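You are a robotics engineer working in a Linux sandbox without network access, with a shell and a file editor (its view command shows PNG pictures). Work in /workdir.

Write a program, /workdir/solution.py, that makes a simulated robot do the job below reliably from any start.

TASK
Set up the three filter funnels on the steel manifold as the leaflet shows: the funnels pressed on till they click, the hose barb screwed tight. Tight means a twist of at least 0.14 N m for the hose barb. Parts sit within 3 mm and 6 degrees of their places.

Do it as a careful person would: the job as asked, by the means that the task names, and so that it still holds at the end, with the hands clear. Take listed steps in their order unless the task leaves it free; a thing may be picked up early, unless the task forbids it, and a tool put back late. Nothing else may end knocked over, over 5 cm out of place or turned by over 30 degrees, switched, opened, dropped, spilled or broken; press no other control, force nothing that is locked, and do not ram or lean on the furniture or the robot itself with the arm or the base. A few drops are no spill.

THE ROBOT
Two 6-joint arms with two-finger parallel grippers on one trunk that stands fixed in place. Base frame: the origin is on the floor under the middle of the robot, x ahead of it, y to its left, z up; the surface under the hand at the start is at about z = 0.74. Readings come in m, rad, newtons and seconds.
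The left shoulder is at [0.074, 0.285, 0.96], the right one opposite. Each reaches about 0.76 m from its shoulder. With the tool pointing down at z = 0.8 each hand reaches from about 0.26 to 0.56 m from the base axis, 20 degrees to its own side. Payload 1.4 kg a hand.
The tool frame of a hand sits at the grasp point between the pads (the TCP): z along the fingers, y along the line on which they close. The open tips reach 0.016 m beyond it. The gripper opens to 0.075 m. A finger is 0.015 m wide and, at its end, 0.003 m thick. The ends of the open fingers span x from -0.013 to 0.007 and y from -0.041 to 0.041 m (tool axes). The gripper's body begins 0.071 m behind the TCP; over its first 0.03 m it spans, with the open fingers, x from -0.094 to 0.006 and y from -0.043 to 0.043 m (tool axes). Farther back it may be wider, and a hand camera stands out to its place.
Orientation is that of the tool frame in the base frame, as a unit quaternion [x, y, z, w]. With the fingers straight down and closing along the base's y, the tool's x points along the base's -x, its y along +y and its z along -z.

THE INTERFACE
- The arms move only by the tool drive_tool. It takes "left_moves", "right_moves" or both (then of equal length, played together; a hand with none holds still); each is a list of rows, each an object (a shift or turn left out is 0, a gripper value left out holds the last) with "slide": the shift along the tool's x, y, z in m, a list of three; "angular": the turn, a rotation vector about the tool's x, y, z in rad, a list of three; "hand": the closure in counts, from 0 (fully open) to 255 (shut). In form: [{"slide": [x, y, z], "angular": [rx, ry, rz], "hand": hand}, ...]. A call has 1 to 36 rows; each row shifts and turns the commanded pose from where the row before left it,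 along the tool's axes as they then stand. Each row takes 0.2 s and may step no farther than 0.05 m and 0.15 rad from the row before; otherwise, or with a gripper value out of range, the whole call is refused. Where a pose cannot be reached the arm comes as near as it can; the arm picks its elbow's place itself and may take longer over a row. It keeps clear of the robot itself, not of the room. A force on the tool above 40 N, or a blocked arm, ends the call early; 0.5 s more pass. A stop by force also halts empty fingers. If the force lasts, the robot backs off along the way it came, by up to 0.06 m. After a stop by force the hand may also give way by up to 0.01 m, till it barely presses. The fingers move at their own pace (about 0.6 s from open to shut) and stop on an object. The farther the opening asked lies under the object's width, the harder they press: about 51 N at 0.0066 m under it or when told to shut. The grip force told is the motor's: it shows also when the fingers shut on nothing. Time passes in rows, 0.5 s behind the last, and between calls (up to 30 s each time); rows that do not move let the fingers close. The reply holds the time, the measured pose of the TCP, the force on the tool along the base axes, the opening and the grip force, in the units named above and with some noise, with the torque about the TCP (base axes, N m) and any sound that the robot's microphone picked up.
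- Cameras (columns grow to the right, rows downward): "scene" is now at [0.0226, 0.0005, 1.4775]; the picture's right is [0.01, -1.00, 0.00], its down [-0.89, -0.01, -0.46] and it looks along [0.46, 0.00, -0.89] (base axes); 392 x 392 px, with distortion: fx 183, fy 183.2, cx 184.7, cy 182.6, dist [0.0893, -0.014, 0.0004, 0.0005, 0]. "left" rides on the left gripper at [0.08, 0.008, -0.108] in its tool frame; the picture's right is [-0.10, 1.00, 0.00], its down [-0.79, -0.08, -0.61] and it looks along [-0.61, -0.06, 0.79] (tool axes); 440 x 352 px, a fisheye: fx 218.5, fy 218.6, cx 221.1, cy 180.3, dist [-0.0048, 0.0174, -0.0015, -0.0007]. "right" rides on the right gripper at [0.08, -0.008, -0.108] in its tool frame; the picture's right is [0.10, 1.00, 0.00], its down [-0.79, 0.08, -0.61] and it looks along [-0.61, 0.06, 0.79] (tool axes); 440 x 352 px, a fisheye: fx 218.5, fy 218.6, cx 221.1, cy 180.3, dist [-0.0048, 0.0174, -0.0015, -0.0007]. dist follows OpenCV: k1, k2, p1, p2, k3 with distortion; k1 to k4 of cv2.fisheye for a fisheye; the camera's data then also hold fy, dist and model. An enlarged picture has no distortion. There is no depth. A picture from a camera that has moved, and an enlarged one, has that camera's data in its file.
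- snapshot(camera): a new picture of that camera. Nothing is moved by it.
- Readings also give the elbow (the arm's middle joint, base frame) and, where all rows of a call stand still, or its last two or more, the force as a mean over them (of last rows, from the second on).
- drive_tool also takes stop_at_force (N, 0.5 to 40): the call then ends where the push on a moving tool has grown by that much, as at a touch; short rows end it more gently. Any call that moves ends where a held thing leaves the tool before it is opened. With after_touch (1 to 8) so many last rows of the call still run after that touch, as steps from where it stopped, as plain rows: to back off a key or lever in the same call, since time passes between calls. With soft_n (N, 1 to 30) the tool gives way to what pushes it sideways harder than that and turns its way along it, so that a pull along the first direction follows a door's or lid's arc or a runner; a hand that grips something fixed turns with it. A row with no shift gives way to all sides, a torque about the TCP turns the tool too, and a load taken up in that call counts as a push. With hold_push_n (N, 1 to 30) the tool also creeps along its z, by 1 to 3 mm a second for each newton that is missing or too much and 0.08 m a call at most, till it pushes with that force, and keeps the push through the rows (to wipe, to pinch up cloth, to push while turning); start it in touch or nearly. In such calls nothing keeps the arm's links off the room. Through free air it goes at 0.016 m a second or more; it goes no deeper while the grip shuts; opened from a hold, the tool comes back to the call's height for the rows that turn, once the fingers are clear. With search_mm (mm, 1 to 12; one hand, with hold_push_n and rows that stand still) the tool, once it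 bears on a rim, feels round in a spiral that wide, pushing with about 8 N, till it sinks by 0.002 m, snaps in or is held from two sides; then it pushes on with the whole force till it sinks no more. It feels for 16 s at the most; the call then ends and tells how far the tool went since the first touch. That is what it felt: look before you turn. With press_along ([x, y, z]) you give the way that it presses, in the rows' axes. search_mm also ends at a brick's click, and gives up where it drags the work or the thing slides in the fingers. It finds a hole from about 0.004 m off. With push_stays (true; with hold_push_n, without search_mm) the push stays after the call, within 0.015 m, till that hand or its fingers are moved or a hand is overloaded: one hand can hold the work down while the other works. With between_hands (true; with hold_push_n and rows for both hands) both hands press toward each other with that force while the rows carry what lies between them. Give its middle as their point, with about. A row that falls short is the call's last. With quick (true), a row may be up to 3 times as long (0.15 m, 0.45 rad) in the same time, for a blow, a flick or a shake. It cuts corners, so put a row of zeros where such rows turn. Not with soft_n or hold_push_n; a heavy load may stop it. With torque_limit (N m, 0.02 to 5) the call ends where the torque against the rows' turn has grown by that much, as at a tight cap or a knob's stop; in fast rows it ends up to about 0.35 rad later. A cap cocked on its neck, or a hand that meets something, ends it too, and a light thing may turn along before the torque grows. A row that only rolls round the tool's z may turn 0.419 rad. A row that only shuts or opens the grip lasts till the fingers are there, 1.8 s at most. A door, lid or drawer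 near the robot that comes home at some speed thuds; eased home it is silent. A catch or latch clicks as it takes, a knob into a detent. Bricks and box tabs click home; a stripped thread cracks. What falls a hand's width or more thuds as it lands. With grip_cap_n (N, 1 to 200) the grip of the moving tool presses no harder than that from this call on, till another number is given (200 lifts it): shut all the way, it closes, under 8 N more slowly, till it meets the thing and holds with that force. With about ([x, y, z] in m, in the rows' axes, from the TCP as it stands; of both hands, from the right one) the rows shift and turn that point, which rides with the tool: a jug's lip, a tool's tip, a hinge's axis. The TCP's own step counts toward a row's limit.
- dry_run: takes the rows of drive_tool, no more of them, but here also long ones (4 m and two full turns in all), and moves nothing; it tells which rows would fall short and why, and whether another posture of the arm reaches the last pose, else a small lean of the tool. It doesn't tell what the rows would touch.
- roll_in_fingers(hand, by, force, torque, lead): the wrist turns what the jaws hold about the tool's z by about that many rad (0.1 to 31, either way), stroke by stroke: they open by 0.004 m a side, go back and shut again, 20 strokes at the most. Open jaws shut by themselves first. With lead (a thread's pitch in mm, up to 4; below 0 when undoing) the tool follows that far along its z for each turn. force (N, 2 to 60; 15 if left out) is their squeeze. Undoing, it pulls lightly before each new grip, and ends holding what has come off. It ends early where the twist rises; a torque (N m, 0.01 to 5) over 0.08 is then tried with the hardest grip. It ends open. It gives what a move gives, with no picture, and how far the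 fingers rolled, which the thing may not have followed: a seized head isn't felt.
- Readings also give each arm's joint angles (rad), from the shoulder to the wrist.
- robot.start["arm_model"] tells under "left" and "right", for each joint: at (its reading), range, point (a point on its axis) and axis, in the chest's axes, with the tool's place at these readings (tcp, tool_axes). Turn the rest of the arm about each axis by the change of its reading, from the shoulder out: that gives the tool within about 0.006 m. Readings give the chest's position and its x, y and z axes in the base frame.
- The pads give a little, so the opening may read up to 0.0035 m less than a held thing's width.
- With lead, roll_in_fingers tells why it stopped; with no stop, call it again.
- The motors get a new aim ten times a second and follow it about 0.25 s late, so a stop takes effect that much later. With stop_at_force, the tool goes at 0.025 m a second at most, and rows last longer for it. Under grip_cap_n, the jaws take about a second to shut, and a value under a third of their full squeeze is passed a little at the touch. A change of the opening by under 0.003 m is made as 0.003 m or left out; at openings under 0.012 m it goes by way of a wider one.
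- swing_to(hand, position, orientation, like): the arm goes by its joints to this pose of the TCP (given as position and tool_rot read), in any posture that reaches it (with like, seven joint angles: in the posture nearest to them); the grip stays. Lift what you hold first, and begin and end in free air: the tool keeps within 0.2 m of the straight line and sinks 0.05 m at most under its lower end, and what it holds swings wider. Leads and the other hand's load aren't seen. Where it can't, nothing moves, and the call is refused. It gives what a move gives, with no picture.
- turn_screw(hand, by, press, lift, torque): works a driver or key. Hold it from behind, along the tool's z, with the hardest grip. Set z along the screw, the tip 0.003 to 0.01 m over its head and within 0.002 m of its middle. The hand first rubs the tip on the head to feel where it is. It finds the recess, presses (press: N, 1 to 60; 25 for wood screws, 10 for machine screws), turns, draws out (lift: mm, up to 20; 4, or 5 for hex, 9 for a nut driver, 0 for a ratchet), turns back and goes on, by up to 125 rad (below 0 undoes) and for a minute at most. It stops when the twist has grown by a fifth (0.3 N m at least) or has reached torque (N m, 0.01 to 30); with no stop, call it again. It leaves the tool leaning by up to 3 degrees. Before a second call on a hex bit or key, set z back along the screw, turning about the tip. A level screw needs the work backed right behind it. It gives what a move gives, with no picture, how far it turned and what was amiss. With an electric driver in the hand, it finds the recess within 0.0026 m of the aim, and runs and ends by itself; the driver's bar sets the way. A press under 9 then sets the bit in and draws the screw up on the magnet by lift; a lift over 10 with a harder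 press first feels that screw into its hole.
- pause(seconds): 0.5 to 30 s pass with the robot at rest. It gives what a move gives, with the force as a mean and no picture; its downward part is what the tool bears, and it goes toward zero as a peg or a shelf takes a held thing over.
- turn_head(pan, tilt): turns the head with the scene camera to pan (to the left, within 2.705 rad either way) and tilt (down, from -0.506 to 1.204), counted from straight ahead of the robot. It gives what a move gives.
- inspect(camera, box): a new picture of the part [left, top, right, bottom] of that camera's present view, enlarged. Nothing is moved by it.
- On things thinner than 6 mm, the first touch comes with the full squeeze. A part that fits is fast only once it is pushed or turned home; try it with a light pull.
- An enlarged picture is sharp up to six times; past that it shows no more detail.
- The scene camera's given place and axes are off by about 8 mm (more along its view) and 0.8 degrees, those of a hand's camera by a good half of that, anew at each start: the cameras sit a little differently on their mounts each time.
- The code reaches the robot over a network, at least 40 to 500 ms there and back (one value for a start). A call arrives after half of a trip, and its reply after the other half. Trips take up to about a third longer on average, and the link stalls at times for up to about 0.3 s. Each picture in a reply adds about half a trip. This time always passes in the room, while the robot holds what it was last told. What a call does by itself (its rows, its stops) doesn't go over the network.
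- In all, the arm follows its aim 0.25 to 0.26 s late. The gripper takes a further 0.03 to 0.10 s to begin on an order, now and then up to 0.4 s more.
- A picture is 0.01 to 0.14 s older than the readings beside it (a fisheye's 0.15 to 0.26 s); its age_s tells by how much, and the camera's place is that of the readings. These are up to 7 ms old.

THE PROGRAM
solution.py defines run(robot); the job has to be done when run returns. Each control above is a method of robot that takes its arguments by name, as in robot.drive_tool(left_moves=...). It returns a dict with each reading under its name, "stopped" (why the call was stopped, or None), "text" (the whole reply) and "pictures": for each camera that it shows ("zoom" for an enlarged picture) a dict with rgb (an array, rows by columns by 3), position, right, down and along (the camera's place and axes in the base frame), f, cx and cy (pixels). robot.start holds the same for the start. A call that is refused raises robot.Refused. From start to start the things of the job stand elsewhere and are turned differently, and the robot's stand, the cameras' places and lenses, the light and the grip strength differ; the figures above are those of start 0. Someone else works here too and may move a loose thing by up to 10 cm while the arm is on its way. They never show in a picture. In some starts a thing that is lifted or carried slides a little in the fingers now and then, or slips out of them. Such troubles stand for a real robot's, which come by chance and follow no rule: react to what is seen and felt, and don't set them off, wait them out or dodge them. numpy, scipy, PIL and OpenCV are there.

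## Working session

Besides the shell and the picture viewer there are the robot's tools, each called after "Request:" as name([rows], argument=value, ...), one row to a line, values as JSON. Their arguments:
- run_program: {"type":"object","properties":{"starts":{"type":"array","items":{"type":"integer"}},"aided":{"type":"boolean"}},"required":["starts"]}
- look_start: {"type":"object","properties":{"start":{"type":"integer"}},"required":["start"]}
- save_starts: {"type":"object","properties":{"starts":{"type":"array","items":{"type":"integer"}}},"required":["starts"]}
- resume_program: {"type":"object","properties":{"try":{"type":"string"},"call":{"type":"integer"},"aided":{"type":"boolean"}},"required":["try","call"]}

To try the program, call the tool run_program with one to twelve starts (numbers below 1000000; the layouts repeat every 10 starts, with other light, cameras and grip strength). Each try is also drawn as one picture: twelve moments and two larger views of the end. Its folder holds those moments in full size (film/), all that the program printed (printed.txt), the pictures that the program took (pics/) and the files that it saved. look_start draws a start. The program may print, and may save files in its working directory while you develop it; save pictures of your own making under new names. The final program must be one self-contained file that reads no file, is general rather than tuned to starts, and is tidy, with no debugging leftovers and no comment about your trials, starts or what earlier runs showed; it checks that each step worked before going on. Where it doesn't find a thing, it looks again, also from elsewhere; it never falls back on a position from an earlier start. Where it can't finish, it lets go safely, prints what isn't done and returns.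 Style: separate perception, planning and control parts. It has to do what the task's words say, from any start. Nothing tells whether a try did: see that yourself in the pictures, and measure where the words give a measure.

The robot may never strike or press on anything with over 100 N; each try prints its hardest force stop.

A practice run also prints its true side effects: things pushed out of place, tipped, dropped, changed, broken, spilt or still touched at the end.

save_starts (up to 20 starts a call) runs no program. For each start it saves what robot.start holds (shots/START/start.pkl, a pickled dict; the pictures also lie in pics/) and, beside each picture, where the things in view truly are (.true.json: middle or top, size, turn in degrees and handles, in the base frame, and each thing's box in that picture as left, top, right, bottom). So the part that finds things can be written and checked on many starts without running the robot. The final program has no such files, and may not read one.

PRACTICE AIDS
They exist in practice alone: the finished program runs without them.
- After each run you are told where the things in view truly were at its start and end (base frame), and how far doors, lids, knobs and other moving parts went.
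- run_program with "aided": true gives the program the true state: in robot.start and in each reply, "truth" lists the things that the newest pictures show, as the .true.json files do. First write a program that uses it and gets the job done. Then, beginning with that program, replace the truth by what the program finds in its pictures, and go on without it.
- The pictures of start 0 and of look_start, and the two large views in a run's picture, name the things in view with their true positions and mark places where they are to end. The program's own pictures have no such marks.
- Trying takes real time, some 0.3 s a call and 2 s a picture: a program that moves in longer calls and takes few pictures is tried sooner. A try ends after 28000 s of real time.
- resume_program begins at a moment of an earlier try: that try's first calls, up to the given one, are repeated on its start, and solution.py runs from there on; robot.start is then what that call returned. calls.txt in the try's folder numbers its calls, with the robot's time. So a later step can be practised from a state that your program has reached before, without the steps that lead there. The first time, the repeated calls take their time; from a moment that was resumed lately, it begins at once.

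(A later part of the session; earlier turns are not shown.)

```bash
cd /workdir && grep -n -iE "barb" runs/037_start157/printed.txt | cut -c1-220 | head -60; cat dev/log.py | head -80; cat dev/v1.py
```

```text
25:      confirm 9 hose barb True q0.79 s0 t0.98 [589.7 331.8 760.8] tilt 91 
257:PICK hose barb left pitch -48 from91 [590.4 331.5 761.5] t 610.0 
260:      confirm 91 hose barb True q0.79 s0 t0.97 [589.7 331.8 762.0] tilt 90 
266:   pic 93 left | barb q0.79 s0 t0.97 [0.3 0.2 1.5] [-0.3 -0.1] | barb q0.79 s0 t0.99 [0.3 0.2 1.4] [-0.3 -0.1] | barb q0.80 s0 t0.96 [0.3 0.2 1.5] [-0.3 -0.1] 
268:PICK hose barb right pitch 60 from91 [553.2 -44.9 763.1] t 664.6 
269:   pic 94 right | all q0.80 s21 | REVIEW barb q0.15 sh1.00 | all q0.84 s2 | all q0.84 s2 | all q0.84 s2 
271:      confirm 95 hose barb False 
272:      confirm 95 hose barb True q0.80 s2 t0.83 [550.9 -39.7 760.8] tilt 106 Trying again: the hose barb lies otherwise than it seemed.
274:PICK hose barb right pitch -72 from106 [550.9 -39.7 760.8] t 685.8 
277:      confirm 97 hose barb True q0.84 s1 t0.90 [551.5 -39.4 762.7] tilt 107 
284:   pic 99 right | barb q0.77 s0 t1.00 [0.0 0.3 2.0] [0.5 0.1] | barb q0.77 s1 t1.00 [0.0 0.3 1.9] [0.5 0.1] | barb q0.76 s0 t1.00 [0.0 0.3 2.0] [0.6 0.1] 
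286:PICK hose barb right pitch 60 from90 [ 555.2 -225.4  762.9] t 743.5 
287:   pic 100 right | all q0.73 s7 | REVIEW barb q0.27 sh1.00 | all q0.86 s0 | all q0.79 s1 
289:      confirm 101 hose barb False 
290:      confirm 101 hose barb True q0.78 s1 t0.86 [ 556.5 -229.6  760.3] tilt 106 Trying again: the hose barb lies otherwise than it seemed.
292:PICK hose barb right pitch -78 from106 [ 556.5 -229.6  760.3] t 755.0 
295:      confirm 103 hose barb True q0.81 s0 t0.91 [ 555.6 -228.8  760.1] tilt 107 
300:   pic 105 right | barb q0.82 s1 t0.93 [0.2 0.3 2.4] [ 0.6 -0.0] | barb q0.82 s1 t0.93 [0.1 0.3 2.4] [ 0.6 -0.0] | barb q0.82 s0 t0.93 [0.2 0.3 2.4] [ 0.6 -0.0] 
302:PICK hose barb right pitch 60 from90 [ 513.9 -341.5  762.0] t 807.3 
303:   pic 106 right | all q0.74 s4 | REVIEW barb q0.35 sh1.00 | all q0.65 s0 | all q0.68 s0 | all q0.84 s1 
305:      confirm 107 hose barb False 
306:      confirm 107 hose barb True q0.83 s5 t0.85 [ 512.0 -334.1  761.2] tilt 106 Trying again: the hose barb lies otherwise than it seemed.
308:PICK hose barb right pitch 108 from106 [ 512.0 -334.1  761.2] t 818.8 
309:   pic 108 right | all q0.62 s2 | REVIEW barb q0.44 sh1.00 | all q0.67 s0 | all q0.67 s0 | all q0.62 s1 
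311:      confirm 109 hose barb True q0.90 s2 t1.00 [ 510.3 -338.7  762.1] tilt 106 
312:      confirm 109 hose barb True q0.90 s2 t1.00 [ 510.3 -338.6  762.1] tilt 106 
319:   pic 111 right | barb q0.94 s1 t0.96 [ 2.5 -0.1  1.2] [-0.4  0.1] | barb q0.94 s2 t0.96 [ 2.5 -0.1  1.2] [-0.4  0.1] 
321:PICK hose barb right pitch 60 from90 [ 515.5 -346.2  761.7] t 876.6 
322:   pic 112 right | all q0.85 s3 | REVIEW barb q0.55 sh1.00 | all q0.82 s0 | all q0.83 s0 | all q0.83 s1 
324:      confirm 113 hose barb False 
325:      confirm 113 hose barb True q0.72 s1 t0.98 [ 518.4 -345.7  762.4] tilt 90 
330:   pic 115 right | all q0.72 s4 | all q0.74 s5 | barb q0.58 s0 t1.00 [ 0.9 -0.1 -0.8] [-0.1  0.3] | barb q0.38 s3 t0.75 [-0.8 -0.1 -4.6] [ 2.8 -0.7] | barb q0.44 s1 t0.96 [-1.6  0.2 -2.7] [1.5 2.5] | barb q0.43 s1 t0
333:   pic 116 right | all q0.70 s10 | all q0.74 s3 | barb q0.72 s0 t1.00 | barb q0.72 s0 t1.00 | barb q0.72 s0 t1.00 h 14.4 
340:   pic 117 right | all q0.73 s25 | all q0.75 s10 | barb q0.75 s1 t1.00 | barb q0.76 s0 t1.00 h 4.4 
344:   pic 118 right | all q0.78 s8 | all q0.78 s4 | barb q0.77 s0 t1.00 | barb q0.77 s0 t1.00 h 4.5 
349:   pic 119 right | all q0.76 s3 | all q0.77 s4 | barb q0.77 s1 t1.00 | barb q0.76 s0 t1.00 h 4.4 
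353:   pic 120 right | all q0.76 s5 | all q0.76 s4 | barb q0.74 s0 t1.00 | barb q0.72 s0 t1.00 h 4.2 
357:   pic 121 right | all q0.76 s3 | all q0.76 s2 | barb q0.73 s0 t1.00 | barb q0.74 s0 t1.00 h 4.0 
362:   pic 122 right | all q0.75 s5 | all q0.75 s4 | barb q0.75 s0 t1.00 | barb q0.74 s0 t1.00 h 3.8 
366:   pic 123 right | all q0.76 s3 | all q0.76 s3 | barb q0.74 s0 t1.00 | barb q0.74 s0 t1.00 h 3.5 
371:   pic 124 right | all q0.76 s4 | all q0.76 s4 | barb q0.72 s0 t1.00 | barb q0.74 s0 t1.00 h 3.4 
376:   pic 125 right | all q0.76 s3 | all q0.75 s3 | barb q0.73 s0 t1.00 | barb q0.73 s0 t1.00 h 3.0 
381:   pic 126 right | all q0.76 s4 | all q0.76 s3 | barb q0.73 s0 t0.98 | barb q0.73 s0 t0.96 h 2.7 
386:   pic 127 right | all q0.79 s3 | all q0.79 s2 | barb q0.77 s0 t0.96 | barb q0.78 s0 t0.96 h 2.4 
392:   pic 128 right | all q0.76 s3 | all q0.77 s2 | barb q0.74 s0 t0.93 | barb q0.76 s0 t0.95 h 2.2 
396:   pic 129 right | all q0.76 s2 | all q0.76 s2 | barb q0.77 s0 t0.96 | barb q0.77 s1 t1.00 h 1.9 
400:   pic 130 right | all q0.76 s3 | all q0.76 s2 | barb q0.74 s0 t1.00 | barb q0.74 s0 t1.00 h 1.7 
404:   pic 131 right | all q0.76 s3 | all q0.76 s3 | barb q0.74 s0 t1.00 | barb q0.74 s0 t1.00 h 1.5 
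408:   pic 132 right | all q0.77 s4 | all q0.77 s2 | barb q0.77 s0 t1.00 | barb q0.77 s0 t1.00 h 1.2 
412:   pic 133 right | all q0.77 s3 | all q0.76 s3 | barb q0.77 s0 t1.00 | barb q0.77 s0 t1.00 h 1.1 
418:   pic 134 right | all q0.77 s4 | all q0.76 s3 | barb q0.77 s1 t1.00 | barb q0.77 s0 t1.00 h 0.8 
426:    SITS True [-0.3 -0.3 -1.2] [-0.6 -0.3] The three funnels are set up and the hose barb is tight.
import pickle, functools
np.set_printoptions(suppress=True, precision=1, linewidth=200, floatmode='fixed')
PICS=[]; JOB=[]
def nm(w,t): return t.kind.name if getattr(t,'kind',0) else 'manifold' if t is w.manifold else 'board' if t is w.board else 'tool'
def state(w,name):
    return dict(cam=w.cameras[name].pose,things=[(nm(w,t),t.state,t.pose) for t in w.things()],tools={k:(t.pose,t.width) for k,t in w.tools.items()})
def wrapm(cls,name,before=None,after=None):
    f=getattr(cls,name)
    def g(*a,**k):
        if before: before(*a,**k)
        r=f(*a,**k)
        if after: after(r,*a,**k)
        return r
    setattr(cls,name,g)
def _shot(pic,s,name,*a,**k):
    PICS.append(dict(tag=name,name=name,rgb=cv2.imencode('.png',pic.rgb)[1],f=pic.f[0],fy=pic.f[1],cx=pic.centre[0],cy=pic.centre[1],model=pic.model,dist=pic.dist,**state(s.world,name))); pic.n=len(PICS)-1
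    print('\n   pic',pic.n,name,end=' ')
wrapm(Eyes,'shoot',after=_shot)
def _fit(f,w,name,pic,bodies):
    if f:
        f.tag=(name,pic,bodies)
        if bodies[0].__dict__.get('state')!='lost':
            if pic.model=='fisheye' and len(bodies)==1:
                if f.quality<.62 and f.share>.6: print('| REVIEW',nm(w,bodies[0])[-4:],'q%.2f sh%.2f'%(f.quality,f.share),end=' ')
                return
            print('|',nm(w,bodies[0])[-4:] if len(bodies)==1 else 'all','q%.2f s%.0f'%(f.quality,f.surprise),end=' ')
            if len(bodies)==1 and getattr(bodies[0],'kind',0): print('t%.2f'%w.tint(name,pic,bodies[0],bodies[0].pose@twist(f.z)),end=' ')
            if len(bodies)==1 and (norm(f.z[:3])>.001 or norm(f.z[3:5])>DEG): print(f.z[:3]*1e3,f.z[3:5]/DEG,end=' ')
wrapm(World,'fit',after=_fit)
def _acc(r,w,f): PICS[f.tag[1].n].update(state(w,f.tag[0])); w.last=f
wrapm(World,'accept',after=_acc)
def _conf(r,w,name,pic,part,*a,**k):
    if r: PICS[pic.n].update(state(w,name))
    if r or name!='scene': print('\n      confirm',pic.n,part.kind.name,r,*(['q%.2f s%.0f t%.2f'%(w.last.quality,w.last.surprise,w.tint(name,pic,part,part.pose)),part.middle*1e3,'tilt %.0f'%(angle(part.pose[:3,2],UP)/DEG)] if r else []),end=' ')
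wrapm(World,'confirm',after=_conf)
def report(tag):
    def f(r,h,*a,**k):
        r=h.reply; w=JOB[0].world; s=''
        if h.part:
            p=h.part; seat=min((w.seat(p.kind,y) for y in p.kind.places),key=lambda T:norm((T-p.pose)[:3,3]))
            if norm((seat-p.pose)[:2,3])<.03: s='off %s tilt %s'%((p.pose-seat)[:3,3]*1e3,p.pose[:2,2]/DEG)
        if tag=='settle': s+=' err %s'%((h.tool.pose-a[0])[:3,3]*1e3)
        else: s+=' %s'%(a[0] if np.isscalar(a[0]) else '')
        print('\n   ',tag,s,'F',np.array(r.get(h.side+'_mean force',r[h.side+'_ft_force'])),'w%.1f'%(h.tool.width*1e3),np.round((h.aim-h.tool.q)*1e3).astype(int),end=' ')
    return f
for n in ('settle','press','shut','rub'): wrapm(Hand,n,after=report(n))
def _drv(r,h,*a,**k):
    if 'heard' in h.reply: print('HEARD',h.reply['heard'],end=' ')
wrapm(Hand,'drive',after=_drv)
wrapm(Job,'__init__',after=lambda r,s,robot:JOB.append(s))
wrapm(Skills,'pick',before=lambda s,h,part,grip:print('\nPICK',part.kind.name,h.side,'pitch %.0f'%(grip.pitch/DEG)+'S'*grip.spare+' from%.0f'%(angle(part.pose[:3,2],UP)/DEG),part.middle*1e3,'t',max(x.reply['time'] for x in s.hands.values()),end=' '))
wrapm(Skills,'put_down',before=lambda s,h,T:print('\nPUT',T[:3,3]*1e3,'tilt %.0f'%(angle(T[:3,2],UP)/DEG),end=' '))
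wrapm(Skills,'insert',before=lambda s,h,y:print('\nINSERT',y,end=' '))
wrapm(World,'sits',after=lambda r,w,p,y:print('\n    SITS',r,(p.middle-carry(w.seat(p.kind,y),p.shape.middle))*1e3,p.pose[:2,2]/DEG,end=' '))
wrapm(Hand,'torque',after=lambda r,h:print('M %.2f'%r,end=' '))
class Cap(Exception): pass
_drive=Hand.drive
def _drive2(h,aims,*a,**k):
    a0=h.aim
    try: return _drive(h,aims,*a,**k)
    except Stuck:
        print('\n  STOP',np.round(1e3*np.vstack([a0,*aims,h.tool.q])[[0,1,-2,-1]]).astype(int).tolist(),len(aims),a,k,h.reply[h.side+'_ft_force'],h.reply.get('heard','')); raise
Hand.drive=_drive2
MISS=[]
def _miss(s,kind):
    if any(p.kind is kind for p in s.world.lost()): MISS.append(1)
    else: MISS.clear()
    if len(MISS)>2 and s.fumbles>1: raise Cap()
wrapm(Job,'search',before=_miss)
def _cap(r,h,*a,**k):
    if h.reply['time']>CAP[0]: raise Cap()
CAP=[2000]
wrapm(Hand,'drive',after=_cap)
wrapm(Eyes,'watch',after=lambda r,s,side,p,y=None:y is None or print('h %.1f'%((p.pose-s.world.seat(p.kind,y))[2,3]*1e3),end=' '))
import io
SNAPS=[]
def snap(tag):
    job=JOB[0]; names={id(v):('g',k) for k,v in globals().items() if isinstance(v,(Kind,Shape)) or isinstance(v,type) and v.__module__==Job.__module__}
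    for k in ('BASE','SUPPORT','FUNNEL','LID','BARB'):
        names[id(globals()[k].shape)]=('g',k+'.shape')
exec(open('/workdir/dev/lib.py').read())
# v1.py run cols scale idx...   (negative scale: no overlay)
P=pickle.load(open(glob.glob('/workdir/runs/%s*'%sys.argv[1])[0]+'/log.pkl','rb'))
SH={k.name:k.shape for k in STEPS}; SH.update(manifold=manifold_shape(),board=board_shape())
sc=float(sys.argv[3]); ims=[]
for i in sys.argv[4:]:
    d=P[int(i)]; p=Picture(dict(d,rgb=d["rgb"] if d["rgb"].ndim==3 else cv2.imdecode(d["rgb"],1),position=[0,0,0],right=EX,down=EY,along=UP))
    fing=[(sh,T@frame(e*w/2*EY)) for T,w in d['tools'].values() for e,sh in FINGERS.items()]
    S=[Sighting(p,d['cam'],SH[n],T,[(SH[m],U) for m,_,U in d['things'] if U is not T and m!='board']+fing,7) for n,_,T in d['things']] if sc>0 else []
    im=draw(p,S,scale=abs(sc)); cv2.putText(im,'%s %s'%(i,d['tag']),(3,14),0,.5,(0,160,0),1); ims.append(im)
mont(ims,'/workdir/tmp/a.png',int(sys.argv[2]))
```

```bash
cd /workdir && cat src/b_models.py
```

```text
# ----------------------------------------------------------------------------
# Models of the kit and of the robot
# ----------------------------------------------------------------------------
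SIDES = {"left": 1, "right": -1}
TABLE_HEIGHT, BOARD_THICKNESS = 0.74, 8 * MM
CUPS, PORT = (-100 * MM, 0.0, 100 * MM), -172 * MM     # along the manifold, from its middle cup
LEAFLET_FOOT, LEAFLET_SIDE, WALL = 0.19, 0.33, 0.42   # counted from the board's middle
LEAFLET_LEAN = 25 * DEG
UPSIDE_DOWN = [*range(100, 151, 5), *range(-150, -99, 5)]   # pitches of the fingers on a part that lies on its head
HOLDERS = ((-105.1, -60), (-105.1, 40.1), (-105.1, 140.2), (-30, 325.3))   # small blocks built onto the board, in mm


class Grip:
    """A way to hold a round part: across it at some height, with the fingers pitched against its axis.

    `pad` is the spot on the pads that meets the part; the fingertips keep between the heights `span`.
    A spare grip only serves to get a part out of a tight spot.
    """

    def __init__(self, pitch, height, width, pad=(0, 0, 9), span=(-99, 99), cost=0.0, spare=False):
        self.pitch, self.width, self.cost, self.spare = pitch * DEG, width * MM, cost + 12 * spare, spare
        turn = spin(1, np.pi + self.pitch)
        tips = height + (np.array([(6.3, 0, 15.6), (-5, 0, 15.6)]) - pad) @ turn[:3, 2]
        height += max(span[0] - tips.min(), 0) if abs(pitch) < 90 else min(span[1] - tips.max(), 0)
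        self.local = shifted(turn, (pad - height * turn[:3, 2]) * MM)   # the part's pose in the tool frame


def grips(pitches, *args, **options):
    return [Grip(pitch, *args, **options) for pitch in pitches]


class Kind:
    """One sort of part. All are round; z runs from the foot up the axis."""

    def __init__(self, name, shape, paint, holds, rests, stands, seat, depth, weight, push, topple=None, places=CUPS):
        self.name, self.shape, self.grips = name, shape, holds
        self.height, self.radius = shape.high[2], shape.high[0]
        self.paint = paint                    # the colour of each cylinder; none for a bore
        self.rests = np.array(rests) * DEG    # tilts at which it can lie still, the likeliest first
        self.stands = np.array(stands) * DEG  # tilts at which the robot may put it down
        self.topple = topple                  # a tilt from which it falls to a better one, and that one
        self.places = places                  # where along the manifold one of them belongs
        self.seat = seat * MM                 # height of its foot in the finished manifold
        self.depth = depth * MM               # how far it goes into its seat
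        self.weight = weight                  # in newtons
        self.push = push                      # the most newtons that it takes to bring it home


def barb_shape():
    shape = Shape().cylinder(0, 10, 5, bevel=(1, 0), ends=(True, False)).cylinder(10, 22, 12.95, ends=(False, False))
    for z in (24.4, 30.4, 36.4, 42.4):
        shape.cylinder(z, min(z + 6, 48), 5.4, ends=(True, False), taper=1.6)
    return shape.ring(10, 12.6).ring(22, 12.6).ring(48, 3.8)


BASE = Kind("filter base",
            Shape().cylinder(0, 20, 14, bevel=(2, 0)).cylinder(20, 26, 8, ends=(False, False)).cylinder(26, 35, 27)
            .cylinder(35, 43, 23.7, bevel=(0, 1.5), ends=(True, False)).ring(43, 22.6).ring(43, 6.5),
            ("dark", "blue", "blue", "blue"),
            grips([*range(-50, 76, 5), *UPSIDE_DOWN], 31, 54, (0, 0, 7), (-99, 40))
            + grips(range(130, 271, 10), 11, 27, spare=True),
            rests=(0, 62, 180), stands=[0, 62], seat=43, depth=17, weight=0.4, push=12, topple=(78, 62))
SUPPORT = Kind("filter support",
               Shape().cylinder(0, 11.7, 5, bevel=(1, 0), ends=(True, False)).cylinder(11.7, 19, 20),
               ("white",) * 2,
               grips([*range(-35, 66, 5), *UPSIDE_DOWN], 15.3, 40, span=(12.5, 16.5))
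               + grips(range(135, 226, 15), 3, 10, (0, 0, 11), spare=True),
               rests=(0, 35, 180, 90), stands=[0], seat=74.5, depth=12, weight=0.1, push=6, topple=(74, 35))
FUNNEL = Kind("filter funnel",
              Shape().cylinder(0, 12.2, 27.8).cylinder(12.2, 70, 27, ends=(False, True)).cylinder(-0.1, 70.1, 24.1)
              .ring(30.1, 27.1).ring(43.1, 27.1).ring(56.2, 27.1),
              ("dark", "amber", None),
              grips(range(-120, 121, 6), 42, 54, (-3, 0, 0)) + grips(range(-96, 97, 6), 54, 54, (0, 0, 7), cost=0.6)
              + grips(range(-135, 136, 15), 62, 54, (0, 0, 7), spare=True)
              + grips(range(45, 316, 15), 7, 55.6, (0, 0, 7), spare=True),
              rests=(91, 0, 180), stands=[91, 0], seat=78, depth=8, weight=0.4, push=28)
LID = Kind("funnel lid",
           Shape().cylinder(0, 7.4, 23.9, bevel=(1.7, 0), ends=(True, False)).cylinder(7.4, 9.7, 28.5)
           .cylinder(9.7, 25, 8, bevel=(0, 1.5)),
           ("white",) * 3,
           grips(range(-25, 66, 5), 19, 16, span=(13, 99)) + grips(UPSIDE_DOWN, 8.5, 57, (0, 0, 7))
           + grips(range(-50, -29, 5), 21, 16, (0, 0, 13), (13, 99), spare=True),
           rests=(0, 18, 144, 180), stands=[0, 144], seat=141.5, depth=7, weight=0.15, push=6, topple=(62, 0))
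BARB = Kind("hose barb", barb_shape(), ("amber",) * 6,
            grips(range(-120, 121, 6), 16, 26) + grips(range(-60, 106, 15), 37, 10, spare=True)
            + grips(range(-120, -74, 15), 44, 10, (0, 0, 12), spare=True)
            + grips(range(135, 271, 15), 2.5, 10, (0, 0, 11), spare=True),
            rests=(90, 108, 52, 0), stands=[90], seat=44, depth=10, weight=0.6, push=3, places=[PORT])
STEPS = (BASE, SUPPORT, FUNNEL, LID, BARB)


def board_shape():
    shape = Shape().box((-165, -380, -8), (165, 380, 0), uprights=False, spacing=60)
    for x, y in HOLDERS:
        shape.box((x - 12.6, y - 12.6, 0), (x + 12.6, y + 12.6, 13)).ring(13, 5.4, frame([x * MM, y * MM, 0]))
    return shape


def manifold_shape():
    shape = Shape().cylinder(-189, 160, 13, axis_frame([0, 0, 26 * MM], EY))
    for y in (-140, 145):
        shape.box((-55, y - 6.5, 0), (55, y + 6.5, 21.7))
    for y in CUPS:
        shape.cylinder(42.3, 60, 18.4, frame(y * EY)).ring(60, 14.4, frame(y * EY))
    port = frame(PORT * EY)
    return shape.cylinder(36, 54, 11, port, ends=(False, True)).ring(54, 5.4, port).ring(41, 11.1, port)


def finger_shape(side):
    """One finger in the tool frame, with its pad at y = 0."""
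    cuts = [(15.6, -5, 3), (-11, -28, 7), (-37, -56, 17), (-50, -92, 23), (-66, -94, 23)]
    slices = [[(x, side * y, z) for x in (6.3, back) for y in (0, thick)] for z, back, thick in cuts]
    shape = Shape()
    for a, b, spacing in zip(slices, slices[1:], (6, 14, 30, 40)):
        shape.block(a + b, spacing)
    return shape


def finger_outline(width):
    """The outline of both fingers as the hand's own camera sees it."""
    line = np.array([(6.7, 22.3, -48.1), (6.6, 9.4, -17.3), (6.3, 7.4, -11.3), (6.3, 2.6, 15.6), (5.4, 0.2, 15.6),
                     (-4.8, 0.1, 15.5), (-16.3, 0, 2.3), (-29.7, 0.9, -12.9), (-54, 2.5, -36.7)])
    line[:, 1] += width / MM / 2
    return Shape().polyline(line).polyline(line * (1, -1, 1))


FINGERS = {side: finger_shape(side) for side in (1, -1)}
PALM = (Shape().box((-94, -44, -92), (6, 44, -64), spacing=30)
        .cylinder(-200, -92, 32, frame([-44 * MM, 0, 0]))
        .box((-15, -13, -128), (75, 13, -110), spacing=30).box((68, -22, -135), (105, 22, -99)))
LIMB = Shape().cylinder(-40, 300, 55)
FULL_OPENING = 75 * MM


def hand_corners(width):
    """The points of the hand that stand out most."""
    half = width / MM / 2
    corners = np.array([(6.3, half + 3, 15.6), (-5, half + 3, 15.6), (-92, half + 23, -50), (-94, half + 23, -70),
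                        (6, half + 23, -50), (6, half + 23, -70), (105, 22, -99), (105, 22, -135), (-76, 20, -200)])
    return np.vstack([corners, corners * (1, -1, 1)]) * MM


class Arm:
    """Kinematics of one arm. Its joints: swivel, shoulder, elbow, wrist, side tilt and roll."""

    STIFFNESS = np.array([75, 75, 75, 11, 11, 11])   # N m / rad
    MOST_LAG, MOST_LASTING_LAG = 0.29, 0.17          # farther behind its aim, the tool counts as blocked
    LEAST_ELBOW_BEND = 0.2
    MOST_SWIVEL = 1.25                               # farther inward, the upper arm meets the trunk
    PLATFORM = (0.167, 0.912)                        # its front and top
    GIRTH, BALL = 0.053, 0.047                       # the radii of the upper arm and of the balls round the wrist

    def __init__(self, model, chest):
        used = [j for j, axis in enumerate(model["axis"]) if norm(axis) > 0.5]
        points, axes = np.array(model["point"])[used] + chest, unit(np.array(model["axis"])[used])
        tool = frame(model["tcp"] + chest, Rotation.from_matrix(np.transpose(model["tool_axes"])).as_matrix())
        wrist = points[5] + axes[5] * ((points[4] - points[5]) @ axes[5])
        self.base = level(points[0]) + points[1, 2] * UP
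        self.offset = norm(points[1] - self.base)
        self.links = norm([points[2] - points[1], points[3] - points[2], wrist - points[3]], axis=1)
        self.tcp = (tool[:3, 3] - wrist) @ tool[:3, :3]
        q = self.joints(tool)
        sense = np.sign((self.screws(q)[3:].T * axes).sum(1))
        room = np.array(model["range"])[used] - np.array(model["at"])[used, None]
        self.stops = np.sort(q[:, None] + sense[:, None] * room)
        self.set_limits(np.zeros(6))

    def set_limits(self, offsets):
        """The stops bound the readings, and also the true angles, which are off from these by the offsets."""
        self.limits = self.stops - np.column_stack([np.minimum(offsets, 0), np.maximum(offsets, 0)])
        self.limits[2, 0] = self.LEAST_ELBOW_BEND
        self.limits[0] = np.sort(np.sign(self.base[1]) * np.array([-self.MOST_SWIVEL, np.pi / 2]))

    def joints(self, T):
        """Joint angles for tool poses; beyond reach, the elbow comes out straight."""
        wrist = T[..., :3, 3] - T[..., :3, :3] @ self.tcp - self.base
        swivel = np.arctan2(wrist[..., 1], wrist[..., 0])
        R = spin(2, -swivel) @ T
        pitch = np.arctan2(R[..., 0, 2], R[..., 2, 2]) % (2 * np.pi)
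        tilt, roll = np.arcsin(np.clip(-R[..., 1, 2], -1, 1)), np.arctan2(R[..., 1, 0], R[..., 1, 1])
        upper, fore, last = self.links
        out = np.hypot(wrist[..., 0], wrist[..., 1]) - self.offset - last * np.sin(pitch)
        up = wrist[..., 2] - last * np.cos(pitch)
        elbow = np.arccos(np.clip((out ** 2 + up ** 2 - upper ** 2 - fore ** 2) / (2 * upper * fore), -1, 1))
        shoulder = np.arctan2(out, up) - np.arctan2(fore * np.sin(elbow), upper + fore * np.cos(elbow))
        return np.stack([swivel, shoulder, elbow, pitch - shoulder - elbow, tilt, roll], -1)

    def knuckles(self, q):
        """The shoulder, the elbow and the two wrist points."""
        lean = np.cumsum(q[..., 1:4], -1)
        out = self.offset + np.insert(np.cumsum(self.links * np.sin(lean), -1), 0, 0, -1)
        up = np.insert(np.cumsum(self.links * np.cos(lean), -1), 0, 0, -1)
        return self.base + np.stack([out * np.cos(q[..., :1]), out * np.sin(q[..., :1]), up], -1)

    def balls(self, q):
        """The middles, in the tool frame, of some balls that cover the forearm and the motors of the wrist."""
        forearm = np.array([[0.16], [0.08], [0]]) * spin(1, -q[..., 3])[..., None, :3, 2] + self.links[2] * UP
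        behind = np.insert(forearm, [0, 0], [np.zeros(3), 0.065 * EX], -2)
        return -behind @ (spin(0, q[..., 4]) @ spin(2, q[..., 5]))[..., :3, :3] - self.tcp

    def pose(self, q):
        T = spin(2, q[..., 0]) @ spin(1, q[..., 1:4].sum(-1)) @ spin(0, q[..., 4]) @ spin(2, q[..., 5])
        T[..., :3, 3] = self.knuckles(q)[..., 3, :] + T[..., :3, :3] @ self.tcp
        return T

    def screws(self, q):
        """The twist of the tool in the base frame per turn of each joint, as columns."""
        wrist = spin(2, q[..., 0]) @ spin(1, q[..., 1:4].sum(-1))
        across = wrist[..., :3, 1]
        axes = np.stack([0 * across + UP, across, across, across, wrist[..., :3, 0], self.pose(q)[..., :3, 2]], -2)
        points = np.insert(self.knuckles(q)[..., [0, 1, 2, 3, 3], :], 0, self.base, -2)
        return np.concatenate([np.cross(points, axes), axes], -1).swapaxes(-1, -2)

    def room(self, q):
        """How far the nearest joint is from its limit."""
        return np.minimum(q - self.limits[:, 0], self.limits[:, 1] - q).min(-1)

    def within(self, q, margin=0.04):
        """The nearest posture that keeps off the joints' limits. A straight arm is drawn in along its own line."""
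        low, high = (self.limits + (margin, -margin)).T
        return np.clip(q + np.maximum(low - q, 0)[..., 2:3] * (0, -0.49, 1, -0.51, 0, 0), low, high)

    def lag(self, q, aim):
        return norm((self.pose(aim) - self.pose(q))[..., :3, 3], axis=-1)

    def clearance(self, q):
        """How far the hand is from the room that is kept free round the robot's platform and upper arm."""
        T, knuckles = self.pose(q), self.knuckles(q)
        points = hand_corners(FULL_OPENING) @ T[..., :3, :3].swapaxes(-1, -2) + T[..., None, :3, 3]
        upper, out = knuckles[..., 1:2, :] - knuckles[..., :1, :], points - knuckles[..., :1, :]
        along = np.clip((out * upper).sum(-1, keepdims=True) / self.links[0] ** 2, 0, 1)
        from_platform = np.maximum(points[..., 0] - self.PLATFORM[0], points[..., 2] - self.PLATFORM[1])
        return np.minimum(from_platform, norm(out - along * upper, axis=-1) - self.GIRTH).min(-1)
```

```bash
cd /workdir && sed -n 257,330p runs/037_start157/printed.txt | cut -c1-170 | grep -vE "^ +pic|^$"; for d in runs/03[3-7]*; do echo "${d:5} $(grep -oE 'PICK hose barb [a-z]+ pitch -?[0-9]+S? from[0-9]+' $d/printed.txt | sed 's/PICK hose barb //; s/pitch //' | tr '\n' ';')"; done
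```

```text
PICK hose barb left pitch -48 from91 [590.4 331.5 761.5] t 610.0 
      confirm 91 hose barb True q0.79 s0 t0.97 [589.7 331.8 762.0] tilt 90 
    settle  err [-0.2  0.0 -2.0] F [-0.5  0.0 -0.8] w43.2 [ 0 -1 -8  9  0  1] 
    settle  err [-1.3 -0.4  0.2] F [-0.4 -1.1  0.5] w43.2 [ 0  4 -6 -1 -3  2] 
    shut  30 F [-0.2  0.1  0.1] w24.8 [  0   5 -11  11  -2   2] 
PUT [569.3 -61.3 761.0] tilt 90 
    settle  err [ 1.3 -1.3  2.2] F [ 0.4  0.7 -1.3] w24.8 [ 0 -4  0 -6  1 -1]  <snap 13> 
PICK hose barb right pitch 60 from91 [553.2 -44.9 763.1] t 664.6 
      confirm 95 hose barb False 
      confirm 95 hose barb True q0.80 s2 t0.83 [550.9 -39.7 760.8] tilt 106 Trying again: the hose barb lies otherwise than it seemed.
 <snap 14>  <snap 15> 
PICK hose barb right pitch -72 from106 [550.9 -39.7 760.8] t 685.8 
      confirm 97 hose barb True q0.84 s1 t0.90 [551.5 -39.4 762.7] tilt 107 
    settle  err [ 0.8 -1.0  1.6] F [-0.1  0.7  0.3] w45.6 [ 3  0 12 -6  2  2] 
    settle  err [-0.3 -1.8 -2.3] F [-0.2  0.1  0.1] w45.6 [ 1  0 -9  8 -1 -1] 
    settle  err [-0.5 -1.3 -0.1] F [0.9 0.9 0.7] w45.6 [-1  0  0 -4 -2  1] 
    shut  30 F [ 0.2 -0.0 -0.1] w24.8 [-2  3  0 -2  0  0] 
PUT [ 554.0 -200.3  761.0] tilt 90 
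    settle  err [1.2 1.2 2.0] F [-0.1  0.0 -0.1] w24.8 [ 1  2 -7  5  6 -1]  <snap 16> 
PICK hose barb right pitch 60 from90 [ 555.2 -225.4  762.9] t 743.5 
      confirm 101 hose barb False 
      confirm 101 hose barb True q0.78 s1 t0.86 [ 556.5 -229.6  760.3] tilt 106 Trying again: the hose barb lies otherwise than it seemed.
 <snap 17>  <snap 18> 
PICK hose barb right pitch -78 from106 [ 556.5 -229.6  760.3] t 755.0 
      confirm 103 hose barb True q0.81 s0 t0.91 [ 555.6 -228.8  760.1] tilt 107 
    settle  err [ 0.1 -0.0 -1.0] F [-0.5 -0.1 -0.4] w44.8 [  1   2 -10   9   6  -1] 
    shut  30 F [ 0.3 -0.0  0.1] w24.8 [ 1  3 -8  6  4  0] 
PUT [ 514.9 -368.6  761.0] tilt 90 
    settle  err [-1.0  0.9  1.0] F [-1.0 -0.5  0.1] w24.8 [-1  3 -9  0  2 -3]  <snap 19> 
PICK hose barb right pitch 60 from90 [ 513.9 -341.5  762.0] t 807.3 
      confirm 107 hose barb False 
      confirm 107 hose barb True q0.83 s5 t0.85 [ 512.0 -334.1  761.2] tilt 106 Trying again: the hose barb lies otherwise than it seemed.
 <snap 20>  <snap 21> 
PICK hose barb right pitch 108 from106 [ 512.0 -334.1  761.2] t 818.8 
      confirm 109 hose barb True q0.90 s2 t1.00 [ 510.3 -338.7  762.1] tilt 106 
      confirm 109 hose barb True q0.90 s2 t1.00 [ 510.3 -338.6  762.1] tilt 106 
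    settle  err [-0.4 -0.1  2.0] F [-0.2  0.2  0.0] w45.2 [ 1  5  2 -5  3 -2] 
    settle  err [-1.7 -0.1 -2.3] F [ 0.0  0.0 -0.6] w45.2 [  1   0 -10   9   0  -2] 
    settle  err [ 0.2 -0.1  0.9] F [0.7 0.3 0.4] w45.2 [-1  3 -1  0 -1 -1] 
    shut  30 F [ 0.1 -0.4  0.1] w24.8 [-1  1 -3  5 -2 -2] 
PUT [ 515.1 -320.6  761.0] tilt 90 
    settle  err [ 0.2 -0.0  0.7] F [-1.0 -0.1  0.7] w24.8 [-1 -2 -1 -2 -1  2]  <snap 22> 
PICK hose barb right pitch 60 from90 [ 515.5 -346.2  761.7] t 876.6 
      confirm 113 hose barb False 
      confirm 113 hose barb True q0.72 s1 t0.98 [ 518.4 -345.7  762.4] tilt 90 
    settle  err [-0.0 -0.3  1.7] F [-0.2  1.2  0.3] w44.8 [ 0  5 -1 -4 -3  1] 
    shut  30 F [-0.2  0.1 -0.0] w24.8 [ 0  3 -1 -3 -2  1] 
INSERT -0.17200000000000001 
033_start120 left -48 from90;right 60 from90;
033_start125 left -54 from90;right 60 from91;
033_start126 left 120 from90;right 60 from90;
033_start127 left -54 from91;right 66 from91;right 60 from90;
034_start121 left -48 from91;right 60 from93;
034_start122 left -48 from89;right 60 from91;
034_start123 left -54 from90;right 60 from90;
034_start124 left 120 from90;right 60 from90;
034_start128 left 120 from90;right -96 from90;right 60 from90;
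034_start129 left -96 from91;right 60 from90;
034_start135 left -54 from90;right 60 from91;
034_start137 left -48 from91;right -48 from91;right 60 from90;
035_start0 
036_start131 left -54 from91;right 60 from91;right 102 from108;right 60 from90;right 114 from106;right 108 from107;right 60 from90;
036_start132 left -60 from90;right 60 from90;
036_start138 left 120 from89;right 60 from90;
036_start147 left -48 from91;right 66 from91;right 60 from90;
037_start140 left -54 from91;right 60 from90;
037_start143 left -48 from91;right 60 from90;
037_start144 left 120 from90;right 60 from90;
037_start145 left -54 from90;right 60 from91;
037_start146 left 120 from90;left -60 from107;right 60 from90;
037_start149 left -78 from90;left -78 from90;right 60 from90;
037_start155 left -54 from89;right 60 from91;
037_start157 left -48 from91;right 60 from91;right -72 from106;right 60 from90;right -78 from106;right 60 from90;right 108 from106;right 60 from90;
```

```bash
cd /workdir && cat src/f_plan.py
```

```text
# ----------------------------------------------------------------------------
# Planning
# ----------------------------------------------------------------------------
def filled_in(corners):
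    """Postures that lie close together along a chain of postures."""
    return np.vstack([np.linspace(a, b, 2 + int(abs(b - a).max() / 0.04)) for a, b in zip(corners, corners[1:])])


class Planner:
    """Chooses grips, resting places and paths from what the world knows."""

    TURNS = spin(2, np.arange(0, 360, 7.5) * DEG)
    # How much wider than a part the fingers open, the least freedom that they then need, and the cost.
    GAPES = ((18 * MM, 1, 0), (7 * MM, 1, 1), (4 * MM, 0, 14))
    TUCKS = ((0.3, 1.3, 1.2, 0, 0), (0, 1.5, 1.2, 0, 0))   # postures, but for the swivel, that clear all on the table
    LANE = -0.03   # across the board, from its middle: midway between the table's edge and the manifold's back
    RESTAGING_COST = 3
    STROKE_OPENING = 42 * MM

    def __init__(self, world):
        self.world, self.snags = world, {side: [] for side in SIDES}

    def freedom(self, side, q, width, part=None, carried=None, margin=MM):
        """For each posture, the least clearance of the hand as a multiple of what it needs.

        `part` is no obstacle; with `carried`, its pose in the tool frame, it moves along.
        """
        world, tool = self.world, self.world.tools[side]
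        solids = [(shape, end * width / 2 * EY) for end, shape in FINGERS.items()] + [(PALM, np.zeros(3))]
        skin = np.vstack([shape.skin + at for shape, at in solids]
                         + ([] if carried is None else [carry(carried, part.shape.skin)]))

        def need(points):
            return margin + 0.045 * np.hypot(points[..., 0], points[..., 2] - 10 * MM)

        T = tool.poses(q)
        points, balls = (some @ T[:, :3, :3].swapaxes(1, 2) + T[:, None, :3, 3] for some in (skin, tool.arm.balls(q)))
        gaps = np.minimum(points[..., 2] - TABLE_HEIGHT, world.backdrop_distance(points))
        arm_gaps, free = world.backdrop_distance(balls).ravel(), np.full(len(q), 9.0)
        for thing in world.things():
            if thing is part:
                continue
            back, hull = inv(thing.pose), carry(thing.pose, thing.shape.skin)
            give = 2 * MM if thing.state == "loose" else 0
            near = points[..., 2] < hull[:, 2].max() + 0.03
            near[near] = ((points[near] > hull.min(0) - 0.03) & (points[near] < hull.max(0) + 0.03)).all(-1)
            gaps[near] = np.minimum(gaps[near], thing.shape.distance(carry(back, points[near])) + give)
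            arm_gaps = np.minimum(arm_gaps, thing.shape.distance(carry(back, balls.reshape(-1, 3))))
            close = near.any(1)
            if close.any() and thing is not world.board:
                inside = (hull - T[close, None, :3, 3]) @ T[close, :3, :3]
                pokes = np.full(inside.shape[:2], 1.0)
                for shape, at in solids:
                    near = ((inside > shape.low + at - 0.02) & (inside < shape.high + at + 0.02)).all(-1)
                    pokes[near] = np.minimum(pokes[near], shape.distance(inside[near] - at) + give)
                free[close] = np.minimum(free[close], (pokes / need(inside)).min(1))
        arm_gaps = arm_gaps.reshape(balls.shape[:2]).min(1) - Arm.BALL
        return np.min([free, (gaps / need(skin)).min(1), arm_gaps / (margin + 0.01)], 0)

    def strain(self, side, q):
        """The cost of postures: high near the arm's limits and where a step has failed, endless beyond the limits."""
        arm = self.world.tools[side].arm
        room = np.array(arm.room(q))
        room[room > 0] = np.minimum(room[room > 0], 8 * arm.clearance(q[room > 0]))
        stretch = ramp(-q[..., 2], -0.95, -0.2)
        cost = 2 * ramp(-room, -0.3, 0) ** 2 + 4 * stretch ** 2 + 0.8 * q[..., 4] ** 2 + 0.1 * q[..., 5] ** 2
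        for snag in self.snags[side]:
            cost += ramp(-norm(q - snag, axis=-1), -0.9, -0.2)
        return np.where((room > 0.04) & (abs(q[..., 4]) < 1.15), cost, np.inf)

    def holds(self, side, part, pose, locals_, width, push=0.0):
        """For each pose in the tool frame: cost, tool pose and opening of the best way to hold a part at a pose."""
        tool = self.world.tools[side]
        T = pose @ self.TURNS @ np.linalg.inv(locals_)[:, None]
        costs, extra, openings = np.full((3, *T.shape[:2]), np.inf)
        clear = (T[..., 2, :3] @ hand_corners(width).T).min(-1) + T[..., 2, 3] > TABLE_HEIGHT
        q = np.zeros((*clear.shape, 6))
        q[clear] = tool.joints(T[clear])
        raised, pressing = tool.joints(shifted(T[clear], 0.05 * UP)), q[clear] + tool.lean(q[clear], push, pose[:3, 3])
        lag = tool.arm.lag(q[clear], pressing) / Arm.MOST_LAG
        costs[clear] = (self.strain(side, np.array([q[clear], raised, pressing])).mean(0)
                        + np.where(lag < 1, 3 * ramp(lag, 0.6, 1) ** 2, np.inf))
        for gape, least, price in self.GAPES:
            todo, opening = costs + price < (costs + extra).min(1, keepdims=True), min(width + gape, FULL_OPENING)
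            if todo.any():
                free = self.freedom(side, q[todo], opening, part)
                cost = np.where(free > least, price + 2 * ramp(-free, -3.5, -least) ** 2, np.inf)
                openings[todo] = np.where(cost < extra[todo], opening, openings[todo])
                extra[todo] = np.minimum(cost, extra[todo])
        best = np.arange(len(T)), (costs + extra).argmin(1)
        return (costs + extra)[best], T[best], openings[best]

    def options(self, part, pose, push=0.0):
        """The cost of each grip on a part at a pose, with a row for each hand."""
        grips_ = np.array(part.kind.grips)
        widths = np.array([grip.width for grip in grips_])
        costs = np.zeros((len(SIDES), len(grips_)))
        for (row, side), width in itertools.product(enumerate(SIDES), set(widths)):
            some = widths == width
            costs[row, some] = self.holds(side, part, pose, [grip.local for grip in grips_[some]], width, push)[0]
        return costs + [grip.cost / 2 for grip in grips_]

    def hemmed_in(self, points):
        """Which points a hand can hardly get at once the funnels stand."""
        x, y, _ = (points - self.world.manifold.pose[:3, 3]).T
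        return (x > -0.06) & (abs(y) < 0.16)

    def early_fetch(self):
        """A part to fetch before the work begins: one that may roll off the table, or one that would get hemmed in."""
        board, loose = self.world.board, [part for part in self.world.loose() if part.fetches < 3]
        rolling = [part for part in loose if part.kind is FUNNEL and abs(part.pose[2, 2]) < 0.5
                   and carry(inv(board.pose), part.middle)[0] < board.shape.low[0] + 0.012]
        hemmed = [part for part in loose if part.kind in (LID, BARB) and self.hemmed_in(part.middle)]
        return next(iter(rolling + hemmed), None)

    def stages(self, part):
        """Ways to leave a part on a free spot of the board: (cost, its pose when let go, its pose at rest)."""
        world, kind, board = self.world, part.kind, self.world.board
        xs, ys = (np.arange(-edge, edge, 0.02) for edge in board.shape.high[:2] - part.shape.reach - 0.01)
        grid = np.array([(x, y, 0) for x in xs for y in ys])
        spots = carry(board.pose, grid)
        others = [carry(thing.pose, thing.shape.skin) for thing in world.things() if thing not in (part, board)]
        others = np.vstack(others + [carry(board.pose, board.shape.skin[board.shape.skin[:, 2] > MM])])
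        room = norm(spots[:, None, :2] - others[:, :2], axis=-1).min(1) - part.shape.reach
        costs = ramp(-room, -0.05, 0) ** 2 + abs(spots[:, 1]) + 0.3 * ramp(abs(grid[:, 0]), 0.07, 0.13)
        costs[(room < 0.008) | self.hemmed_in(spots)] = np.inf
        for other in world.loose():
            if other is not part and self.hemmed_in(other.middle):
                costs += 3 * (abs(spots[:, 1] - other.middle[1]) < 0.13)
        for _ in range(12):
            spot, cost = spots[costs.argmin()], costs.min()
            costs[norm(spots - spot, axis=1) < 0.06] = np.inf
            for tilt in kind.stands:
                yield from ((cost, pose, pose) for pose in world.rest_poses(kind, tilt, spot, 8))
            for pose, rest in zip(*[world.rest_poses(kind, tilt * DEG, spot, 8) for tilt in kind.topple or ()]):
                yield from ((cost + 3 + 100 * drop, shifted(pose, drop * UP), rest) for drop in (0.002, 0.02, 0.042))

    def next_task(self):
        """The next kind of part and its place: in the leaflet's order, and from the far end of the manifold."""
        world = self.world
        for kind in STEPS:
            places = world.vacancies(kind)
            if places:
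                waiting = [part.middle for part in world.parts if part.kind is kind and part.state != "seated"]
                return kind, max(places, key=lambda place: norm(world.seat(kind, place)[:3, 3] - np.mean(waiting, 0)))
        return None

    def fitting(self, part, seat):
        """The cost of each grip for fitting a part into its seat, with a row for each hand."""
        kind = part.kind
        costs = self.options(part, seat, push=kind.push) + [np.inf if grip.spare else 0 for grip in kind.grips]
        if kind is not BARB:
            return costs + [0.4 * ((grip.pitch / DEG - 15) / 40) ** 2 for grip in kind.grips]
        sweeps = np.array([[self.stroke(side, part, seat, grip.local)[1] if grip.pitch > 0 and cost < np.inf else 0
                            for grip, cost in zip(kind.grips, row)] for side, row in zip(SIDES, costs)])
        return np.where(sweeps > 0.5 * sweeps.max(), 6 * (1 - sweeps / max(sweeps.max(), DEG)), np.inf)

    def route(self, parts, seat, direct=True):
        """Picks the part to bring to a seat: (part, hand, grip, where to put it down first or None)."""
        goal = self.fitting(parts[0], seat)
        starts = {part: self.options(part, part.pose) for part in parts}
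        plans = [(start + (goal if direct else np.inf), part, None) for part, start in starts.items()]
        for part, start in sorted(starts.items(), key=lambda item: item[1].min()):
            if self.RESTAGING_COST + start.min() + goal.min() < min(plan[0].min() for plan in plans):
                plans += [(start + onward, part, stage) for onward, stage in self.detours(part, goal)]
        costs, part, stage = min(plans, key=lambda plan: plan[0].min())
        if costs.min() == np.inf:
            raise Stuck(f"no way was found to bring a {part.kind.name} to its place")
        row, column = np.unravel_index(costs.argmin(), costs.shape)
        return part, list(SIDES)[row], part.kind.grips[column], stage

    def detours(self, part, goal):
        """For each stage, what it costs with each grip to go there and on to the goal, with one more stage at most."""
        upright, stages, detours = part.pose[2, 2] > 0.2, [], []
        for cost, pose, rest in self.stages(part):
            if pose is rest or not upright:
                put = self.options(part, pose)
                take = put if pose is rest or put.min() == np.inf else self.options(part, rest)
                stages.append((self.RESTAGING_COST + cost + put, take, pose))
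        for _ in range(2):
            detours += [(put + (take + goal).min(), pose) for put, take, pose in stages]
            goal = np.min([onward for onward, _ in detours], 0)
        return detours

    def refuge(self, side, part, width):
        """The easiest stage for a part as it sits in the fingers."""
        stages = [(cost + self.holds(side, part, pose, [part.local], width)[0][0], pose)
                  for cost, pose, _ in self.stages(part)]
        return min(stages, key=lambda stage: stage[0])[1]

    def lowest(self, side, part):
        """The lowest free posture straight under a hand that holds a part."""
        tool = self.world.tools[side]
        poses = np.array([shifted(tool.pose, -drop * UP) for drop in np.arange(0, 0.4, 4 * MM)])
        q = tool.arm.within(tool.joints(poses))
        free = self.freedom(side, q[1:], tool.width, part, part.local) > 0
        return q[np.append(free, False).argmin()]

    def viewpoint(self, point):
        """A hand and a pose from which its camera looks down at a point."""
        cameras = np.array([frame(point) @ self.TURNS[::2] @ spin(0, np.pi + lean * DEG) @ frame(-distance * UP)
                            for lean in (-15, 0, 15, 30, 45, 60) for distance in (0.22, 0.28, 0.34)]).reshape(-1, 4, 4)
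        views = []
        for side in SIDES:
            poses = cameras @ inv(self.world.mounts[side])
            q = self.world.tools[side].joints(poses)
            costs = self.strain(side, q) + 8 * norm(cameras[:, :3, 3] - point - 0.22 * UP, axis=1)
            costs[self.freedom(side, q, FULL_OPENING, margin=0.03) < 1] = np.inf
            views.append((costs.min(), side, poses[costs.argmin()]))
        cost, side, pose = min(views, key=lambda view: view[0])
        return (side, pose) if cost < np.inf else (None, None)

    def hold(self, side, part, pose, local, width, push=0.0):
        """The tool pose and the opening for taking or leaving a part at a pose."""
        costs, poses, openings = self.holds(side, part, pose, [local], width, push)
        if costs[0] == np.inf:
            raise Stuck(f"the {side} hand has no room to hold the {part.kind.name} there")
        return poses[0], openings[0]

    def stroke(self, side, part, pose, local):
        """The longest free clockwise sweep of a hand round a part's axis: (first tool pose, angle)."""
        T = pose @ self.TURNS[::-1] @ inv(local)
        q = self.world.tools[side].joints(T)
        free = self.strain(side, q) < 2
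        if free.any():
            free[free] = self.freedom(side, q[free], self.STROKE_OPENING, part) > 1.6
        free, q = np.tile(free, 2), np.tile(q, (2, 1))
        linked = free[1:] & free[:-1] & (abs(np.diff(q, axis=0)).max(1) < 0.5)
        steps = [np.append(linked[k:], False).argmin() for k in range(len(T))]
        return T[np.argmax(steps)], max(steps) * 2 * np.pi / len(T)

    def standoff(self, side, pose, width, part):
        """The tool pose from which open fingers reach a part best, or to which they leave it."""
        tool = self.world.tools[side]
        up = unit(UP - pose[2, 1] * pose[:3, 1])
        best = (-np.inf, None)
        for back in (0, 0.4, 1, 3):
            wanted = shifted(pose, 0.06 * unit(up - back * pose[:3, 2]))
            q = np.linspace(tool.joints(pose), tool.arm.within(tool.joints(wanted), 0.05), 5)[1:]
            reached = tool.poses(q[-1])
            cost = 0.2 * back + min(self.strain(side, q[-1]), 9) + norm((reached - wanted)[:3, 3]) / (3 * MM)
            free = min(self.freedom(side, q, width, part).min(), 4) + min(self.freedom(side, q, width).min(), 1)
            best = max(best, (free - cost, reached), key=lambda way: way[0])
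        return best[1]

    def ways(self, tool, goal):
        """Chains of postures from a hand's present one to a goal: ever higher, and drawn in on the way."""
        ends = tool.poses(np.array([tool.q, goal]))
        far = norm(level((ends[1] - ends[0])[:3, 3])) > 0.04
        lowest = 0.22 if self.world.lost() else 0.13 if far else 0
        for height in [TABLE_HEIGHT + height for height in (0, 0.13, 0.17, 0.22, 0.27, 0.33) if height >= lowest]:
            lifted = np.array([shifted(T, max(height - T[2, 3], 0) * UP) for T in ends])
            first, last = tool.arm.within(tool.joints(lifted))
            yield [tool.q, first, last, goal]
            for bend in (0, -0.06, 0.06) if far else ():
                middle = frame(lifted[:, :3, 3].mean(0) + bend * EX, tool.poses((first + last) / 2)[:3, :3])
                yield [tool.q, first, tool.arm.within(tool.joints(middle)), last, goal]
        for rise, tuck in itertools.product((0.03, 0.08, 0), self.TUCKS):
            first, last = tool.arm.within(tool.joints(shifted(ends, rise * UP)))
            yield [tool.q, first, np.append(first[0], tuck), np.append(last[0], tuck), last, goal]

    def hazard(self, side, chains, width, part):
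        """The cost of carrying a part along each of some chains of postures.

        It is high where the hand comes close to something, and where a part that slips would fall far,
        roll off the table or land behind the manifold.
        """
        steps = np.diff(chains, axis=1)
        q = (chains[:, :-1, None] + np.arange(0.05, 1, 0.1)[:, None] * steps[:, :, None]).reshape(-1, 6)
        T = inv(self.world.board.pose) @ self.world.tools[side].poses(q) @ part.local
        fall = (T[:, 2, :3] @ part.shape.skin.T).min(1) + T[:, 2, 3]
        astray = ((T[:, 0, 3] - self.LANE) / 0.1) ** 2
        free = self.freedom(side, q, width, part, part.local, 0.022)
        free = np.minimum(free, fall / (0.1 if self.world.lost() else 0.03))
        rates = 0.02 + fall * (1 + astray) + 2 * np.maximum(1 - free, 0) + 0.01 * np.minimum(self.strain(side, q), 99)
        return (rates.reshape(*steps.shape[:2], -1).mean(2) * norm(steps, axis=2)).sum(1)

    def lowered(self, side, corners, width, part):
        """Bends a chain of postures, corner by corner, into a less hazardous one."""
        tool, chance, way = self.world.tools[side], np.random.default_rng(0), filled_in(corners)
        chain = way[np.linspace(0, len(way) - 1, 6).astype(int)]
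        for spread, k in itertools.product(np.linspace(0.05, 0.012, 7), range(1, len(chain) - 1)):
            trials = np.tile(chain[k - 1:k + 2], (9, 1, 1))
            blends = tool.poses(chance.dirichlet((0.3, 1.5, 0.3), 8) @ trials[0])
            trials[1:, 1] = tool.arm.within(tool.joints(shifted(blends, chance.normal(0, spread, (8, 3)))))
            chain[k] = trials[self.hazard(side, trials, width, part).argmin(), 1]
        return list(chain)

    def path(self, side, goal, width, part=None):
        """Postures that lead the hand, and the part in it, freely from where it is to a goal posture."""
        tool, best = self.world.tools[side], (-np.inf, None)

        def freedom(way):
            if tool.arm.clearance(way).min() <= min(2 * MM, tool.arm.clearance(tool.q) - MM):
                return -np.inf
            return self.freedom(side, way, width, part, part and part.local, 0.014).min()

        enough = np.clip(0.95 * freedom(np.array([tool.q, goal])), -1, 1)
        for corners in self.ways(tool, goal):
            best = max(best, (freedom(filled_in(corners)), corners), key=lambda way: way[0])
            if best[0] >= enough:
                break
        free, corners = best
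        if free < min(0.15, enough - 0.1):
            self.snags[side].append(goal)
            raise Stuck(f"the {side} hand has no free path")
        if part and abs(goal - tool.q).max() > 0.2:
            low = self.lowered(side, corners, width, part)
            corners = low if freedom(filled_in(low)) >= min(free, enough) else corners
        return corners[1:]
```

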